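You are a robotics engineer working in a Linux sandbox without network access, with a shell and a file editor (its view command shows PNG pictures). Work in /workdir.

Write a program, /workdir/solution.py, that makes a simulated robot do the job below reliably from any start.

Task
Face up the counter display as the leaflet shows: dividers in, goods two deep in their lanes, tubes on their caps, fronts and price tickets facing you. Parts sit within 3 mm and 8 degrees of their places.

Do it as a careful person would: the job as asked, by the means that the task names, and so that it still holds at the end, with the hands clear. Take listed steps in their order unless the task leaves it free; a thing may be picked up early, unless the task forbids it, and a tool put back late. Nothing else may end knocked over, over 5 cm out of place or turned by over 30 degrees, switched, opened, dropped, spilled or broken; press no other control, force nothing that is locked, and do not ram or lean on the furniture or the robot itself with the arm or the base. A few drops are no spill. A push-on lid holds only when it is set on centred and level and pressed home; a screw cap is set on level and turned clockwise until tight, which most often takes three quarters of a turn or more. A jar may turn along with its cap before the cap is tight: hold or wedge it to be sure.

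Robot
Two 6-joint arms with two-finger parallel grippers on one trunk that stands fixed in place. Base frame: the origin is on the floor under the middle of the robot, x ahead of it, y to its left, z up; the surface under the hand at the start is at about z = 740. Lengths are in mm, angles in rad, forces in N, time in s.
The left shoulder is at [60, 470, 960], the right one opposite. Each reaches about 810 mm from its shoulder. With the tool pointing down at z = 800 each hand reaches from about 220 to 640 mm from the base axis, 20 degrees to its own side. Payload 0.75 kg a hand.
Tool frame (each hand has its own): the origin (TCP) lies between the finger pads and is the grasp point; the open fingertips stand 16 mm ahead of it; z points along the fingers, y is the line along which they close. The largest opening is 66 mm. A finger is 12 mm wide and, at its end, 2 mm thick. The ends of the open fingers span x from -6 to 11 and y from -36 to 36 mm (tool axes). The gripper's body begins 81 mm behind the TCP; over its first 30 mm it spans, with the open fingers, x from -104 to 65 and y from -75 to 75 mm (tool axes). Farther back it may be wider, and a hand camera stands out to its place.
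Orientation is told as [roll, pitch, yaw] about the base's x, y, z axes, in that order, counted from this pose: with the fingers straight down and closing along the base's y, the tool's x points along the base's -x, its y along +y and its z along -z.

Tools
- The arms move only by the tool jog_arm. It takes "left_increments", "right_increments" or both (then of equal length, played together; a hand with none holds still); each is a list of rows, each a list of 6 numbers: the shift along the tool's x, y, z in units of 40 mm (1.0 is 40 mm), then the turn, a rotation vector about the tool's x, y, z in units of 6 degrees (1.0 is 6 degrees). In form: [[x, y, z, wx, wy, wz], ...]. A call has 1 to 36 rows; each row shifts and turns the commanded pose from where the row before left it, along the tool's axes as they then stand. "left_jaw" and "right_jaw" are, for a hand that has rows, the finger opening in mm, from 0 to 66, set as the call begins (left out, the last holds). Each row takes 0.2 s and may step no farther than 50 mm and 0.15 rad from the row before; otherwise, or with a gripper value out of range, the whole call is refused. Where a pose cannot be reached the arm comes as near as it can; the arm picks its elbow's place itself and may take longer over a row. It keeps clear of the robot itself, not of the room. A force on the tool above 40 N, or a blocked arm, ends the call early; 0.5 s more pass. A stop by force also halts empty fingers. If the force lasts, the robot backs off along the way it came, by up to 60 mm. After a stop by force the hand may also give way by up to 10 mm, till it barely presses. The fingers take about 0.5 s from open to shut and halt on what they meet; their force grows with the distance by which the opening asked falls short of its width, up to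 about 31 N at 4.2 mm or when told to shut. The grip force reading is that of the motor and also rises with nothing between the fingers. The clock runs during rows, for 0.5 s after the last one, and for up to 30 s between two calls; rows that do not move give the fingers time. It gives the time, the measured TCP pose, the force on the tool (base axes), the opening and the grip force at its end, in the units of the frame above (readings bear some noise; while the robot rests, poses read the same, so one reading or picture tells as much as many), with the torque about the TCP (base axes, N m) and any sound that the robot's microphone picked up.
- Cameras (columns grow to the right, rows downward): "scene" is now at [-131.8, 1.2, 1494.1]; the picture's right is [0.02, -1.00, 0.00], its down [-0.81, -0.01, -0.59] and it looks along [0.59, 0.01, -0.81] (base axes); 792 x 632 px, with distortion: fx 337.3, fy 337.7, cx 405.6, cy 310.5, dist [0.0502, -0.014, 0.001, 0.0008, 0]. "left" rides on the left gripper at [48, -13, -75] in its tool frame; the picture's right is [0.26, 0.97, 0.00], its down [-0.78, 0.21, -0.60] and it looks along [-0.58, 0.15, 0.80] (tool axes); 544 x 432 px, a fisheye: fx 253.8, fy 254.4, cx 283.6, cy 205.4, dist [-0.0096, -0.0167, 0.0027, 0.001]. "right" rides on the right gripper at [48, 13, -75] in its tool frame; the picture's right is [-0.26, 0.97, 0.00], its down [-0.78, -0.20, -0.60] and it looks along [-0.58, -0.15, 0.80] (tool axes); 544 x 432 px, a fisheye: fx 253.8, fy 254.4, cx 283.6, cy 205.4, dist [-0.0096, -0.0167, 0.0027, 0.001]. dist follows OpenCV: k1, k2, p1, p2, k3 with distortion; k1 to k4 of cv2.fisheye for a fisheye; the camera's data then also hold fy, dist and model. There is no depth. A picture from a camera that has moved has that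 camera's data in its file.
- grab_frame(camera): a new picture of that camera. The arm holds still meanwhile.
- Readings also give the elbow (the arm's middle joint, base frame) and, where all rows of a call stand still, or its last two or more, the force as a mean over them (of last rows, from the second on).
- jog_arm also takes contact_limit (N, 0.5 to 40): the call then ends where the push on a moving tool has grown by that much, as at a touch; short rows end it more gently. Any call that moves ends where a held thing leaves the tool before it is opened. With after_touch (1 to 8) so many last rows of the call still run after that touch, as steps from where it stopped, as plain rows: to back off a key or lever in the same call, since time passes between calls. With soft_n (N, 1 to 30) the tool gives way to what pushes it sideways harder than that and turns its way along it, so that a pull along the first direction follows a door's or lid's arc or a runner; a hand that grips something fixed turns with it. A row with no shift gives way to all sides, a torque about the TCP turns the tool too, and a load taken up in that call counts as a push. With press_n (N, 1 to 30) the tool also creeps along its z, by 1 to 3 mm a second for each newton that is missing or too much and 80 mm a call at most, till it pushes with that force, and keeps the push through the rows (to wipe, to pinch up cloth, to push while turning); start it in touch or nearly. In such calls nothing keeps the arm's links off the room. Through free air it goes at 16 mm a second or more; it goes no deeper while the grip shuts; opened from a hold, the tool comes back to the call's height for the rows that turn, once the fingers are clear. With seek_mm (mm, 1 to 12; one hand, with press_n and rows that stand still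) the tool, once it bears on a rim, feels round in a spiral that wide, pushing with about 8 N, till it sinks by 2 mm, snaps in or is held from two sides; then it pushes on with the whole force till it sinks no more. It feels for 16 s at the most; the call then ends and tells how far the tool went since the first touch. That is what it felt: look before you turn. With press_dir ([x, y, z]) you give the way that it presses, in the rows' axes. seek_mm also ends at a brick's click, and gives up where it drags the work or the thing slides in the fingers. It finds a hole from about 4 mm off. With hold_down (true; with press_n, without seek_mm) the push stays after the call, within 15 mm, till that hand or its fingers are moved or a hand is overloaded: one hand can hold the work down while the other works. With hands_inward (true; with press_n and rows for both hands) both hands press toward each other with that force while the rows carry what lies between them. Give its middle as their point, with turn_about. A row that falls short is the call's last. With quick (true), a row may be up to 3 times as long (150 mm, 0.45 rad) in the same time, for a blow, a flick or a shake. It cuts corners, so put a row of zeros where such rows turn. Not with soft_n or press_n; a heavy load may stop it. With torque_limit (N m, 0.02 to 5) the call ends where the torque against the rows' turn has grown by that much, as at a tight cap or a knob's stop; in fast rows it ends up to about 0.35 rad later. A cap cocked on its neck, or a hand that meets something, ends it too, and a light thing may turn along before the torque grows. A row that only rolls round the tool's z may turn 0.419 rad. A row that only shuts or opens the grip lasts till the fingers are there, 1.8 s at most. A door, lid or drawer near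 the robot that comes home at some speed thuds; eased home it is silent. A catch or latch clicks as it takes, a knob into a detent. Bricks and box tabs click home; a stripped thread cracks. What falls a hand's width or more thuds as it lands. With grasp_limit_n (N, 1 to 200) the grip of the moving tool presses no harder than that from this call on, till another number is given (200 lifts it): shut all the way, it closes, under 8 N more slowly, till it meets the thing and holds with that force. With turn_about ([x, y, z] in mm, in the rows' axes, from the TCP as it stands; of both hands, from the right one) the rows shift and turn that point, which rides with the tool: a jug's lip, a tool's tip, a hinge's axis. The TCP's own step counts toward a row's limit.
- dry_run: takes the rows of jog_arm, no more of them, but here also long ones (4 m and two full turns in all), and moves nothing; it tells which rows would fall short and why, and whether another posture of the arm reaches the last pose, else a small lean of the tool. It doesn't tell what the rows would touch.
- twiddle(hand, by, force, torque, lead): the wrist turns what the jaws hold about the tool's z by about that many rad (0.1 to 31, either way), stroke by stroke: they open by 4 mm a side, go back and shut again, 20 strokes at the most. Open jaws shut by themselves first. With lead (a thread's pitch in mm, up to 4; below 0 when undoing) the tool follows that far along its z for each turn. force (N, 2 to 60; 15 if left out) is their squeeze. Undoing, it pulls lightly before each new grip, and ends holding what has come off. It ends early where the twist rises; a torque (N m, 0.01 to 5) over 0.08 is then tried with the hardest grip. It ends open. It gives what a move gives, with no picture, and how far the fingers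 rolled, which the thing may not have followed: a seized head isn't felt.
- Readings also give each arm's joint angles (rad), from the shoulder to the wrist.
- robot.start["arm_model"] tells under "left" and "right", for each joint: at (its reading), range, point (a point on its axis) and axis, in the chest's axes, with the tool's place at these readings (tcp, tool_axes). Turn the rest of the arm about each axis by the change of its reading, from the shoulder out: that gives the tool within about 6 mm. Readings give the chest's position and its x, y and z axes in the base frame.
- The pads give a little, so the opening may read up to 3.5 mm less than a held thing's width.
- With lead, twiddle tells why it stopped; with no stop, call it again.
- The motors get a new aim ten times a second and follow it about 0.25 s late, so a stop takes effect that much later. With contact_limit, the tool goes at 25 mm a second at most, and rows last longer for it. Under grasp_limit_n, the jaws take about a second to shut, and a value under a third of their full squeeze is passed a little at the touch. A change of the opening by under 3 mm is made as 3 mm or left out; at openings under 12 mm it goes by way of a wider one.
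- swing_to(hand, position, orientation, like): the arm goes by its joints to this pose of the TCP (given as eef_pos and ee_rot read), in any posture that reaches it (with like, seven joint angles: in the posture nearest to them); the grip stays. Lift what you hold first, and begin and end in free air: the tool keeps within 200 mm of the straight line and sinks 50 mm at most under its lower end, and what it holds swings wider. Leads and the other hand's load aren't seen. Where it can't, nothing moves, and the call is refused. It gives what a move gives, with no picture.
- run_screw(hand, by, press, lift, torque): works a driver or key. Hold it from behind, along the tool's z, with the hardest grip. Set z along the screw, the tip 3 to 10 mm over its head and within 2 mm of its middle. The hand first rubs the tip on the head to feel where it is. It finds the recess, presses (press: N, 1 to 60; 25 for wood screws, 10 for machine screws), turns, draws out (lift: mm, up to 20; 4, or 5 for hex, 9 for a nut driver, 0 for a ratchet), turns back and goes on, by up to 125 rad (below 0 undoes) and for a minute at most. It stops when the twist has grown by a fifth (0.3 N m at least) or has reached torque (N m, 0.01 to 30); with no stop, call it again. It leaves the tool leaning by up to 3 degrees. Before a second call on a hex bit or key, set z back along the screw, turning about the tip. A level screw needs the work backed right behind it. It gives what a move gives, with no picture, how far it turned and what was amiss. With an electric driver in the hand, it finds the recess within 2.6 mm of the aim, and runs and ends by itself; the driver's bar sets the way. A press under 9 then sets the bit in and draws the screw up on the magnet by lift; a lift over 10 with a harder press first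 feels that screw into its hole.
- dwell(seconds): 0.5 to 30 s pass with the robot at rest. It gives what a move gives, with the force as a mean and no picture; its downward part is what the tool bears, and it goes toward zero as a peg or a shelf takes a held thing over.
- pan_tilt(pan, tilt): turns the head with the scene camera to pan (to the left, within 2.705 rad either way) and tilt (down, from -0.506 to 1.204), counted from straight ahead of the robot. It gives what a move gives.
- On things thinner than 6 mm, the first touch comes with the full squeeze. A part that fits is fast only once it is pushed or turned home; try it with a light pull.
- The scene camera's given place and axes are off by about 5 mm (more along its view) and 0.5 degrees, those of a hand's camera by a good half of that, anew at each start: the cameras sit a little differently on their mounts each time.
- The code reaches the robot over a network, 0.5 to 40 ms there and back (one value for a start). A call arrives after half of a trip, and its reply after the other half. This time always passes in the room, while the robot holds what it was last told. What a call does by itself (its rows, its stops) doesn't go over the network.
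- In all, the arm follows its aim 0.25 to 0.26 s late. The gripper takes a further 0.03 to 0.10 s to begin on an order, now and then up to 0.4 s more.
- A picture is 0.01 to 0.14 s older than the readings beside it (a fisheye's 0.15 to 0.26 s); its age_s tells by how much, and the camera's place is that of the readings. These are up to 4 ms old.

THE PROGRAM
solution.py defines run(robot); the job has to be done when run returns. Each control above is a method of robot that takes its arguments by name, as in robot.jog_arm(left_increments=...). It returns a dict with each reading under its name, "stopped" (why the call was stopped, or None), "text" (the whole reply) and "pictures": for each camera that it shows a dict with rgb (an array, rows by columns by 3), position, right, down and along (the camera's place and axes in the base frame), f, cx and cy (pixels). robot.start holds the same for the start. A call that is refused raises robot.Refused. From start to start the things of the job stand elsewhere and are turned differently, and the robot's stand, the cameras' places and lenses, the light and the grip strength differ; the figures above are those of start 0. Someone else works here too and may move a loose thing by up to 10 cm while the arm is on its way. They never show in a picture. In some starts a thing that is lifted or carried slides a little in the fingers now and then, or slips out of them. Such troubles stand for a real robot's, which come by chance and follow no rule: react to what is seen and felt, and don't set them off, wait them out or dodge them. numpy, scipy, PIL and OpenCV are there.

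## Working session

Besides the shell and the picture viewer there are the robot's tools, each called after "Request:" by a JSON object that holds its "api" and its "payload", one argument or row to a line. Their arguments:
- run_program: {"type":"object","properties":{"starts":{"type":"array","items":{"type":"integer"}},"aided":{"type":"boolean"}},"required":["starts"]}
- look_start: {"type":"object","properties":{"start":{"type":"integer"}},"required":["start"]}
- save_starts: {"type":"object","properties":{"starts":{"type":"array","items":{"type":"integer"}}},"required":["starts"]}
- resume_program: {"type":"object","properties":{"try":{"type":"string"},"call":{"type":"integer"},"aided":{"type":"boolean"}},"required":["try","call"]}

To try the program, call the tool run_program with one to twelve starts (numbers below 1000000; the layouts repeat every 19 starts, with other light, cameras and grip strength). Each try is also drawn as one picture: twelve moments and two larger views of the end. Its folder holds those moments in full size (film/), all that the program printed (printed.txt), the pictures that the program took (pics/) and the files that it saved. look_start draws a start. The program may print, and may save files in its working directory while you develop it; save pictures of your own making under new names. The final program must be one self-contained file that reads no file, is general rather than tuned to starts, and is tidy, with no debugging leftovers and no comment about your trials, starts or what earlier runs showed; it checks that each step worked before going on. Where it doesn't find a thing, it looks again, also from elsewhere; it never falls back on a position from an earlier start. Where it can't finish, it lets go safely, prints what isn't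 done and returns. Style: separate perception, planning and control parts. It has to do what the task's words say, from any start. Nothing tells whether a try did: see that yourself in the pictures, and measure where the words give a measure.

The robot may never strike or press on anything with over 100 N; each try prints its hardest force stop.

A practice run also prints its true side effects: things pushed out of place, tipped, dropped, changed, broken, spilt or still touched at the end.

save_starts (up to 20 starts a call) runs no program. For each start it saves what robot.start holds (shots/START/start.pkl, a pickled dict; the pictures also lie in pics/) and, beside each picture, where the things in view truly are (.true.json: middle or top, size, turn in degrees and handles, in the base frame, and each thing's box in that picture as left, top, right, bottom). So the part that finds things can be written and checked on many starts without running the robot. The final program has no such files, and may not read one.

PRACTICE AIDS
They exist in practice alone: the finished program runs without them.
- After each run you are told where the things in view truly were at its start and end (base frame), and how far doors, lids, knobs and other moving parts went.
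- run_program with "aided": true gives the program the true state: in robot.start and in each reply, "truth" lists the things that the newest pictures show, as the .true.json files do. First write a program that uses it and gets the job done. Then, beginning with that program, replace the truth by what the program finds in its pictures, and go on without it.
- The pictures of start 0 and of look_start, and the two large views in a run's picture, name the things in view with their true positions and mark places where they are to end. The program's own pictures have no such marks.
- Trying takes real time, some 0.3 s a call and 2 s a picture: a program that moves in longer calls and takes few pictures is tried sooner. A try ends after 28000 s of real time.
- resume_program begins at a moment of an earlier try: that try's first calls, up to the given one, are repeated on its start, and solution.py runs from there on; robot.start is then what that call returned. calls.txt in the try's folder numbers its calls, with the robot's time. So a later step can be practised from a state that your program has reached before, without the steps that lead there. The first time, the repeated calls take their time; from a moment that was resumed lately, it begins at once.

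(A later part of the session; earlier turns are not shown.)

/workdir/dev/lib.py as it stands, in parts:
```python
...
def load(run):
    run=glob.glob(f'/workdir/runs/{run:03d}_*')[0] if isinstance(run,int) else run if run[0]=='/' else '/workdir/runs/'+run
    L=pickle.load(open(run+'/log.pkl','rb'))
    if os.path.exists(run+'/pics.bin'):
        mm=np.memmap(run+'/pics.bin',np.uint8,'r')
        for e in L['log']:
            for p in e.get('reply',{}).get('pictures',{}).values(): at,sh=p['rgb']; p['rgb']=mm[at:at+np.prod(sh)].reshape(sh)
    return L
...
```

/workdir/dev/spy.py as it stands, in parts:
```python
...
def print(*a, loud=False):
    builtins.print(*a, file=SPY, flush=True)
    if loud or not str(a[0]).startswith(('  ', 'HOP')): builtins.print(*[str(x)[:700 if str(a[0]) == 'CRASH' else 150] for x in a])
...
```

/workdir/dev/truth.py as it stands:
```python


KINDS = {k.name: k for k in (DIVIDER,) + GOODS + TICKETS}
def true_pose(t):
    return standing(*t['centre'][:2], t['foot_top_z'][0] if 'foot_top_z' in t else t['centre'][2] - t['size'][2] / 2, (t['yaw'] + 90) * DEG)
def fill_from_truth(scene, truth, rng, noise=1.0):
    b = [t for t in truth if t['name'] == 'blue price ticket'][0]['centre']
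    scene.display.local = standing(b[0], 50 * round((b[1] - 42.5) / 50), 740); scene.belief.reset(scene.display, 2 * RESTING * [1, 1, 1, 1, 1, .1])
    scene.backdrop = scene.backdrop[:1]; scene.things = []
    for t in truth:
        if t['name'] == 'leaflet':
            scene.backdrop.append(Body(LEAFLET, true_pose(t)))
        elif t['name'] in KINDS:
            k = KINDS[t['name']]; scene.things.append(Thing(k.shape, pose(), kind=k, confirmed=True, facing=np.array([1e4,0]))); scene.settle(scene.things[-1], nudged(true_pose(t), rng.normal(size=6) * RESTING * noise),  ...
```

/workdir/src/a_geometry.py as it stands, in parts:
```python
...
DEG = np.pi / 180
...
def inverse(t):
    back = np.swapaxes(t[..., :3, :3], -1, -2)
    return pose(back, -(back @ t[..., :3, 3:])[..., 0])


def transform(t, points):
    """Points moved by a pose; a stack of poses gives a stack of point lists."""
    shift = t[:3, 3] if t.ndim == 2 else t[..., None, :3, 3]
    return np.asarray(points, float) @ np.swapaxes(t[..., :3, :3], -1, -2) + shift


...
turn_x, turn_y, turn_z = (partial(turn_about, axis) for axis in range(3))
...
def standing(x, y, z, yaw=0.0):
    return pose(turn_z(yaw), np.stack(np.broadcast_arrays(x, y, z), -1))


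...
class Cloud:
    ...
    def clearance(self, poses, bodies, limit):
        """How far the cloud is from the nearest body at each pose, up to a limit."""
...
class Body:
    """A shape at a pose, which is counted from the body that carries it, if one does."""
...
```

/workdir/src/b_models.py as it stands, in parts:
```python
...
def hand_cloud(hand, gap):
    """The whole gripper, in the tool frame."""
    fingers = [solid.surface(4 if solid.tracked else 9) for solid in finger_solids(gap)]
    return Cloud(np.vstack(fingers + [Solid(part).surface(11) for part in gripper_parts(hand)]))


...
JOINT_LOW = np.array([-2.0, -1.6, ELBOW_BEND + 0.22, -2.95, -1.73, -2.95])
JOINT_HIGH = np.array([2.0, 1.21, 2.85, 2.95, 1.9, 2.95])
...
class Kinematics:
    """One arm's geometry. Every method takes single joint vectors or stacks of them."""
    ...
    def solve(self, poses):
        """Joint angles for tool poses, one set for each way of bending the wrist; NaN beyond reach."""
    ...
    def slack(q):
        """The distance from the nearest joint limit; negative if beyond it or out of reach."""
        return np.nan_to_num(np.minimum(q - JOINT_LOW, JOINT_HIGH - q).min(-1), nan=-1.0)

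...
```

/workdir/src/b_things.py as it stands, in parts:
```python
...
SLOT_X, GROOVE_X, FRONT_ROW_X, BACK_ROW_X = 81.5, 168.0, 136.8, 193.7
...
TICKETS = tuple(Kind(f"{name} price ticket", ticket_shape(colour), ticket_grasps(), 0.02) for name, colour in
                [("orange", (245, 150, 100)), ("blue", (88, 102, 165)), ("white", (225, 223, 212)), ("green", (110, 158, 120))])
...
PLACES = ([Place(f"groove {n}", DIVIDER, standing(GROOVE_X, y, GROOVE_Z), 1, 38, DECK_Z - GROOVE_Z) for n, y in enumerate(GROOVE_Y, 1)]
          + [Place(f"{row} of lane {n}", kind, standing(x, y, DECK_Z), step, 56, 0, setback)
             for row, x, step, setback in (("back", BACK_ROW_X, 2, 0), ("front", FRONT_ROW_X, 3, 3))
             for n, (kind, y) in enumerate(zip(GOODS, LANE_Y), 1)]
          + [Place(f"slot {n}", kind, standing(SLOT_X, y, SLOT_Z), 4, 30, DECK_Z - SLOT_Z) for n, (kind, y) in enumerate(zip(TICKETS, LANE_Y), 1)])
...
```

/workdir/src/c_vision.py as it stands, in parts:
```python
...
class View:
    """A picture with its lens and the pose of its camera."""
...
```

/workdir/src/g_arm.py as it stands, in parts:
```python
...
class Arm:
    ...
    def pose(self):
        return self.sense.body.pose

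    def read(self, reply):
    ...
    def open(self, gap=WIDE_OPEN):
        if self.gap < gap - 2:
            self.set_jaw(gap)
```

```bash
cd /workdir/dev; export OMP_NUM_THREADS=1 OPENBLAS_NUM_THREADS=1; cat > t16.py <<'EOF'
exec(open('lib.py').read())
K=TICKETS[0]; nb=[Body(K.shape,standing(0,85,0)),Body(K.shape,standing(0,-85,0))]
for g in K.grasps:
    p=g.pose
    if p[0,1]>0 : print('y %5.1f tilt %4.0f'%(transform(p,(0,0,16))[1],np.arctan2(p[1,2],-p[2,2])/DEG),[round(float(hand_cloud('right',gap).clearance(p[None],nb,30)[0]),1) for gap in (20,5)])
EOF
python t16.py; cat fake.py
```

```text
y   0.0 tilt  -48 [-1.5, -1.5]
y   0.0 tilt  -36 [12.7, 12.2]
y   0.0 tilt  -24 [18.5, 18.5]
y   0.0 tilt  -12 [25.4, 25.4]
y   0.0 tilt   -0 [30.0, 30.0]
y   0.0 tilt   12 [26.0, 25.5]
y   0.0 tilt   24 [19.0, 19.0]
y   0.0 tilt   36 [13.5, 12.9]
y   0.0 tilt   48 [11.1, 5.6]
y -18.0 tilt  -48 [-1.5, -1.5]
y -18.0 tilt  -36 [18.2, 18.2]
y -18.0 tilt  -24 [29.1, 28.8]
y -18.0 tilt  -12 [25.8, 25.8]
y -18.0 tilt   -0 [19.4, 19.4]
y -18.0 tilt   12 [14.3, 14.3]
y -18.0 tilt   24 [10.1, 9.8]
y -18.0 tilt   36 [9.8, 5.1]
y -18.0 tilt   48 [9.5, 2.6]
y  18.0 tilt  -48 [3.9, 2.9]
y  18.0 tilt  -36 [9.7, 3.6]
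y  18.0 tilt  -24 [10.1, 8.7]
y  18.0 tilt  -12 [13.5, 13.2]
y  18.0 tilt   -0 [17.9, 17.9]
y  18.0 tilt   12 [24.3, 24.3]
y  18.0 tilt   24 [24.8, 24.8]
y  18.0 tilt   36 [18.7, 18.7]
y  18.0 tilt   48 [4.3, 4.3]
import sys; exec(open('/workdir/dev/lib.py').read()); os.chdir('/tmp')
exec(open('/workdir/dev/rec.py').read()); exec(open('/workdir/dev/spy.py').read())
SAG_PER_TORQUE*=0; SAG_PER_LOAD*=0; PLAY*=0; PLAY_PER_TORQUE*=0
class Fake:
    class Refused(Exception): pass
    def __init__(s, st, risk):
        s.start=pickle.load(open(f'/workdir/shots/{st}/start.pkl','rb')); tr={}; s.risk=risk; s.rng=np.random.default_rng(st)
        for c in ('scene','left','right'):
            for t in json.load(open(f'/workdir/shots/{st}/pics/000_{c}.true.json'))['things']: tr[(t['name'],*t['centre'])]=t
        s.truth=list(tr.values()); s.K={h:Kinematics(h) for h in SIDES}
        s.q={h:np.delete(np.array(s.start[h+'_joint angles']),2) for h in SIDES}; s.t=0; s.gap={h:66. for h in SIDES}; s.carry=None
    def reply(s,stop=None):
        r={'stopped':stop,'t':s.t,'text':''}
        for h in s.q:
            q=s.q[h]; T=s.K[h].tool(q); c=s.carry
            if c and c.arm.hand==h and c.thing.carrier and c.goal is not None and s.gap[h]==0:
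                if s.key is not c.goal: s.key=c.goal; s.local=c.thing.local
                foot=(T@s.local)[:3,3]; d=c.goal.pose[2,3]-foot[2]
                if d>0 and np.linalg.norm(foot[:2]-c.goal.pose[:2,3])<30: T=shifted(T,d*UP); o=s.K[h].solve(T); q=o[np.argmin(np.abs(o-q).max(1))]
            r[h+'_eef_pos']=T[:3,3]; r[h+'_ee_rot']=Rotation.from_matrix(T[:3,:3]@TOOL_DOWN).as_euler('xyz'); r[h+'_joint angles']=np.insert(q,2,0); r[h+'_finger_gap']=s.gap[h] or s.width; r[h+'_grasp_force']=0
        return r
    key=None
    def swing_to(s,hand,position,orientation,like): s.q[hand]=np.delete(np.array(like),2); s.t+=1.5; return s.reply()
    def jog_arm(s,**kw):
        stop=None
        for h in s.q:
            if kw.get(h+'_jaw')==0: s.width=s.carry.hop.grasp.width*(s.rng.random()>s.risk*3)
            s.gap[h]=kw.get(h+'_jaw',s.gap[h])
            for row in kw.get(h+'_increments',[]):
                row=np.array(row); T=s.K[h].tool(s.q[h])@pose(turn(row[3:]*6*DEG),row[:3]*40); o=s.K[h].solve(T); s.q[h]=o[np.argmin(np.abs(o-s.q[h]).max(1))]; s.t+=.2
            if h+'_increments' in kw and s.rng.random()<s.risk and s.carry:
                stop='fake stop'
                if s.gap[h]==0 and s.rng.random()<.3 and s.carry.goal is None: s.width=0; stop='left the tool'
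        s.t+=.5
        return s.reply(stop)
def survey(rig):
    fill_from_truth(rig.scene,F.truth,rig.rng); rig.park(); rig.head=HeadSense(View(F.start['pictures']['scene']),rig.scene.belief)
def look(rig,sense,**k):
    for t in rig.scene.things: t.confirmed=True; t.facing=np.array([1e4,0])
    return {t:1 for t in rig.scene.things}
Rig.survey,Rig.look=survey,look; HandSense.find_mount=lambda s,p,r:setattr(s,'mount',inverse(r)@View(p).pose)
_ci=Carry.__init__
def ci(c,*a): _ci(c,*a); F.carry=c
Carry.__init__=ci; Recorder.save=lambda s:None
F=Fake(int(sys.argv[1]),float(sys.argv[2]) if len(sys.argv)>2 else 0); SPY=open('/tmp/spy%s.txt'%sys.argv[1],'w'); run(F)
```

```bash
cd /workdir/dev; export OMP_NUM_THREADS=1 OPENBLAS_NUM_THREADS=1; cat > t17.py <<'EOF'
exec(open('lib.py').read())
import sys
def pic(run,n):
    f=glob.glob(f'/workdir/runs/{run}/pics/{n:03d}_*.json')[0]; d=json.load(open(f)); d['rgb']=cv2.imread(f[:-4]+'png')[:,:,::-1]; return View(d),f.split('_')[-1][:-5]
def mount(h): 
    s=1 if h=='right' else -1
    R=np.c_[[-0.26*s,.97,0],[-.78,-.2*s,-.6],[-.58,-.15*s,.8]]; u,_,vt=np.linalg.svd(R); return pose(u@vt,(48,13*s,-75))
if __name__=='__main__':
  for n in map(int,sys.argv[2:]):
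    v,h=pic(sys.argv[1],n); T=v.pose@inverse(mount(h)); print(n,h,T[:3,3],'z',T[:3,2],'y',T[:3,1],'tilt %.0f'%(np.arccos(-T[2,2])/DEG))
EOF
python t17.py 030_start81 861 863 872 875; python t17.py 030_start85 876 878 887 890 894 898 908 910; cat truth.py
```

```text
861 right [ 409.96 -254.2   869.72] z [-0.01  0.61 -0.79] y [ 1.   -0.05 -0.05] tilt 38
863 right [ 410.53 -222.99  826.29] z [-0.01  0.61 -0.8 ] y [ 1.   -0.05 -0.05] tilt 37
872 right [ 473.54 -309.89  885.96] z [ 0.17  0.61 -0.77] y [ 0.98 -0.06  0.17] tilt 39
875 right [ 481.78 -279.7   831.09] z [ 0.17  0.6  -0.78] y [ 0.98 -0.06  0.17] tilt 39
876 right [ 357.06 -247.83  884.04] z [ 0.03  0.19 -0.98] y [1.   0.03 0.03] tilt 11
878 right [ 356.17 -237.59  833.16] z [ 0.02  0.19 -0.98] y [1.   0.03 0.03] tilt 11
887 right [406.12  10.01 896.75] z [ 0.34  0.2  -0.92] y [0.94 0.02 0.35] tilt 23
890 right [422.27  20.28 832.81] z [ 0.33  0.2  -0.92] y [0.94 0.02 0.34] tilt 23
894 right [421.23  22.52 824.91] z [ 0.34  0.2  -0.92] y [0.94 0.03 0.35] tilt 23
898 right [422.01  22.38 815.38] z [ 0.33  0.2  -0.92] y [0.94 0.03 0.35] tilt 23
908 left [393.55  20.85 905.34] z [ 0.28 -0.03 -0.96] y [0.96 0.07 0.28] tilt 16
910 left [406.42  22.83 852.23] z [ 0.3  -0.02 -0.95] y [0.95 0.07 0.3 ] tilt 18


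KINDS = {k.name: k for k in (DIVIDER,) + GOODS + TICKETS}
def true_pose(t):
    return standing(*t['centre'][:2], t['foot_top_z'][0] if 'foot_top_z' in t else t['centre'][2] - t['size'][2] / 2, (t['yaw'] + 90) * DEG)
def fill_from_truth(scene, truth, rng, noise=1.0):
    b = [t for t in truth if t['name'] == 'blue price ticket'][0]['centre']
    scene.display.local = standing(b[0], 50 * round((b[1] - 42.5) / 50), 740); scene.belief.reset(scene.display, 2 * RESTING * [1, 1, 1, 1, 1, .1])
    scene.backdrop = scene.backdrop[:1]; scene.things = []
    for t in truth:
        if t['name'] == 'leaflet':
            scene.backdrop.append(Body(LEAFLET, true_pose(t)))
        elif t['name'] in KINDS:
            k = KINDS[t['name']]; scene.things.append(Thing(k.shape, pose(), kind=k, confirmed=True, facing=np.array([1e4,0]))); scene.settle(scene.things[-1], nudged(true_pose(t), rng.normal(size=6) * RESTING * noise), 2.5)
```

```bash
cd /workdir/dev; export OMP_NUM_THREADS=1 OPENBLAS_NUM_THREADS=1; sed -n '/^class Shape/,$p' ../src/a_geometry.py; cat > t18.py <<'EOF'
exec(open('t17.py').read().split("if __name__")[0])
v,h=pic('030_start85',898); T=v.pose@inverse(mount(h)); m=Kinematics(h)
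for lean in (0,-6,6,12):
    q=m.solve(T@pose(turn_x(lean*DEG))); print(lean,q[0],m.slack(q))
print(JOINT_LOW,JOINT_HIGH)
EOF
python t18.py; grep -h "^HOP.*ticket" ../runs/02[5-9]*/spy.txt | awk '{for(i=1;i<=NF;i++){if($i=="tilt")t=$(i+1); if($i=="lean")l=$(i+1); if($i=="lift")f=$(i+1)}; print $4,l,f}' | sort | uniq -c
```

```text
class Shape:
    """A rigid model: convex solids, outlines printed on them, and a plainer hull for clearance tests.

    A motley shape bears prints that the model leaves out.
    """

    def __init__(self, solids, hull=None, marks=(), motley=False):
        self.solids, self.motley = solids, motley
        self.marks = np.concatenate([np.stack([m[:-1], m[1:]], 1) for m in marks] + [np.zeros((0, 2, 3))])
        self.hull = Shape(hull) if hull else self
        self.planes = np.vstack([s.planes for s in solids])
        self.starts = np.cumsum([0] + [len(s.planes) for s in solids[:-1]])
        self.points = np.vstack([s.points for s in solids])
        self.centre = (self.points.min(0) + self.points.max(0)) / 2
        self.radius = np.linalg.norm(self.points - self.centre, axis=1).max()

    @cached_property
    def swatches(self):
        """Points strewn evenly over the outside in no order, their normals and colours, and the whole area."""
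        rng, count = np.random.default_rng(0), 3000
        faces = [(solid, solid.points[corner], plane[:3]) for solid in self.solids
                 for hull in [ConvexHull(solid.points)] for corner, plane in zip(hull.simplices, hull.equations)]
        areas = np.array([np.linalg.norm(np.cross(b - a, c - a)) / 2 for _, (a, b, c), _ in faces])
        found = []
        for index in rng.choice(len(faces), count, p=areas / areas.sum()):
            solid, triangle, normal = faces[index]
            point = rng.dirichlet(np.ones(3)) @ triangle
            found.append([point, normal, solid.colour(point[None])[0] if callable(solid.colour) else solid.colour])
        found = np.array(found, np.float32)
        found = found[self.distance(found[:, 0] + 0.3 * found[:, 1]) > 0]
        return found[:, 0], found[:, 1], found[:, 2], areas.sum() * len(found) / count

    def distance(self, points):
        """A lower bound of each point's distance from the shape; negative inside."""
        found = []
        for part in batches(points.reshape(-1, 3)):
            heights = self.planes[:, :3] @ part.T + self.planes[:, 3:]
            found.append(np.min([heights[start:start + len(s.planes)].max(0) for s, start in zip(self.solids, self.starts)], 0))
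        return np.concatenate(found).reshape(points.shape[:-1])

    def cast(self, eye, rays):
        """Depth, colour and normal where unit rays from a point first meet the shape."""
        count = len(rays)
        depth, colour, normal = np.full(count, np.inf), np.zeros((count, 3)), np.zeros((count, 3))
        offset = self.centre - eye
        height = (self.planes[:, :3] @ eye + self.planes[:, 3]).astype(np.float32)
        for near in filter(len, batches(np.flatnonzero(offset @ offset - (rays @ offset) ** 2 < self.radius ** 2))):
            slope = (self.planes[:, :3] @ rays[near].T + 1e-9).astype(np.float32)
            reach = -height[:, None] / slope
            entering = np.where(slope < 0, reach, -np.inf)
            leaving = np.where(slope > 0, reach, np.inf)
            for solid, start in zip(self.solids, self.starts):
                rows = slice(start, start + len(solid.planes))
                entry = entering[rows].max(0)
                hit = (entry > 0) & (entry < leaving[rows].min(0)) & (entry < depth[near])
                if hit.any():
                    index = near[hit]
                    depth[index] = entry[hit]
                    normal[index] = solid.planes[entering[rows][:, hit].argmax(0), :3]
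                    colour[index] = (solid.colour(eye + rays[index] * depth[index, None])
                                     if callable(solid.colour) else solid.colour)
        return depth, colour, normal


class Cloud:
    """Surface points in small clusters, for quick clearance tests."""

    def __init__(self, points, size=24):
        waiting, clusters = [points], []
        while waiting:
            part = waiting.pop()
            if len(part) <= size:
                clusters.append(np.resize(part, (size, 3)))
            else:
                part = part[np.argsort(part[:, np.ptp(part, axis=0).argmax()])]
                waiting += np.split(part, [size * max(1, round(len(part) / size / 2))])
        self.points = np.array(clusters)
        self.centres = (self.points.min(1) + self.points.max(1)) / 2
        self.radii = np.linalg.norm(self.points - self.centres[:, None], axis=2).max(1)

    def clearance(self, poses, bodies, limit):
        """How far the cloud is from the nearest body at each pose, up to a limit."""
        if len(poses) > 400:
            return np.concatenate([self.clearance(part, bodies, limit) for part in batches(poses, 400)])
        centres, least = transform(poses, self.centres), np.full(len(poses), float(limit))
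        for body in bodies:
            shape, back = body.shape.hull, inverse(body.pose)
            offset = centres - transform(body.pose, shape.centre)
            at, cluster = np.nonzero(np.sum(offset ** 2, -1) < (shape.radius + self.radii + limit) ** 2)
            near = shape.distance(transform(back, centres[at, cluster])) < self.radii[cluster] + limit
            at, cluster = at[near], cluster[near]
            if len(at):
                np.minimum.at(least, at, shape.distance(transform(back @ poses[at], self.points[cluster])).min(1))
        return least


@dataclass(eq=False)
class Body:
    """A shape at a pose, which is counted from the body that carries it, if one does."""
    shape: Shape
    local: np.ndarray
    carrier: "Body" = None

    @property
    def pose(self):
        return self.local if self.carrier is None else self.carrier.pose @ self.local

    @property
    def centre(self):
        return transform(self.pose, self.shape.centre)

    def nudge(self, step):
        self.local = nudged(self.local, step)

    def hand_over(self, carrier):
        self.local = self.pose if carrier is None else inverse(carrier.pose) @ self.pose
        self.carrier = carrier
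0 [ 0.99  0.84  1.13 -0.24  0.83  2.63] [0.32 0.04]
-6 [ 1.02  0.82  1.2  -0.4   0.74  2.79] [0.16 0.21]
6 [ 0.96  0.88  1.03 -0.1   0.93  2.51] [ 0.33 -0.09]
12 [0.93 0.93 0.92 0.01 1.06 2.42] [ 0.28 -0.18]
[-2.   -1.6   0.42 -2.95 -1.73 -2.95] [2.   1.21 2.85 2.95 1.9  2.95]
     12 blue 18 30
     12 green 12 30
      3 orange 12 30
      8 orange 18 30
      1 orange 21 30
      1 white 15 30
      8 white 18 30
      3 white 21 30
```

```bash
cd /workdir; export OMP_NUM_THREADS=1 OPENBLAS_NUM_THREADS=1; cat > dev/an40.py <<'EOF'
exec(open('/workdir/dev/lib.py').read())
rows=[]
for r in sorted(glob.glob('/workdir/runs/02[3-9]_*')+glob.glob('/workdir/runs/03[1-9]_*')):
    if not os.path.exists(r+'/log.pkl'): continue
    L=pickle.load(open(r+'/log.pkl','rb')); N=[n for n in L['notes'] if n['kind']=='pic']
    if not N or 'truth' not in L['start']: continue
    n=N[-1]; b=[t for t in L['start']['truth'] if t['name']=='blue price ticket']
    if not b: continue
    b=b[0]['centre']; origin=np.array([b[0],50*round((b[1]-42.5)/50),740])
    for k,p,m in n['things']:
        if 'ticket' not in k: continue
        pl=[q for q in PLACES if q.kind.name==k][0]; off=inverse(n['display']@pl.local)@p
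        if np.linalg.norm(off[:3,3])>15: continue
        t=next((t for e in L['log'][::-1] for t in e.get('reply',{}).get('truth',[]) if t['name']==k))
        c=transform(off,(0,0,26))-(0,0,26)
        rows.append([c[0],c[1],c[2],np.arcsin(off[0,2])/DEG,np.arcsin(off[1,2])/DEG,t['centre'][0]-origin[0]-SLOT_X,t['tilt'],'obwg'.index(k[0])])
R=np.array(rows); print(len(R)); print('mean',R.mean(0)); print('sd',R.std(0)); print('min',R.min(0)); print('max',R.max(0))
print(R[np.argsort(-np.abs(R[:,0]))[:12]]); print(R[np.argsort(-np.abs(R[:,3]))[:8]]); print(R[R[:,6]>0])
EOF
python dev/an40.py
```

```text
76
mean [ 0.53 -0.16  0.05  0.68 -0.03  0.55  0.17  1.5 ]
sd [0.46 0.44 0.23 0.92 0.17 0.48 1.04 1.12]
min [-2.48 -0.82 -0.49 -4.4  -0.42 -2.5   0.    0.  ]
max [2.4  0.79 0.53 5.49 0.4  2.5  7.   3.  ]
[[-2.48  0.69 -0.04 -4.4   0.27 -2.5   7.    0.  ]
 [ 2.4  -0.13  0.33  5.49 -0.06  2.5   6.    2.  ]
 [ 1.34 -0.22 -0.29  2.74  0.12  0.5   0.    0.  ]
 [ 0.96  0.3  -0.3   0.35  0.4   0.5   0.    0.  ]
 [ 0.95 -0.14 -0.43  0.36  0.26  0.5   0.    0.  ]
 [ 0.82 -0.76 -0.12  0.22  0.06  0.5   0.    0.  ]
 [ 0.81 -0.68  0.07  0.56 -0.21  1.5   0.    1.  ]
 [ 0.76 -0.07 -0.11  1.12 -0.21  1.5   0.    3.  ]
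 [ 0.74  0.38  0.15  0.76  0.33  0.5   0.    3.  ]
 [ 0.74 -0.14 -0.22  0.89 -0.21  0.5   0.    3.  ]
 [ 0.73  0.26 -0.26  0.91  0.11  0.5   0.    0.  ]
 [ 0.72 -0.24 -0.39  0.69  0.09  0.5   0.    0.  ]]
[[ 2.4  -0.13  0.33  5.49 -0.06  2.5   6.    2.  ]
 [-2.48  0.69 -0.04 -4.4   0.27 -2.5   7.    0.  ]
 [ 1.34 -0.22 -0.29  2.74  0.12  0.5   0.    0.  ]
 [ 0.68 -0.39 -0.49  2.07 -0.15  0.5   0.    3.  ]
 [ 0.68  0.7  -0.04  1.42  0.37  0.5   0.    3.  ]
 [ 0.63  0.41 -0.07  1.39 -0.04  0.5   0.    3.  ]
 [ 0.7  -0.65 -0.3   1.34 -0.24  0.5   0.    3.  ]
 [ 0.54 -0.59 -0.09  1.31 -0.28  0.5   0.    3.  ]]
[[-2.48  0.69 -0.04 -4.4   0.27 -2.5   7.    0.  ]
 [ 2.4  -0.13  0.33  5.49 -0.06  2.5   6.    2.  ]]
```

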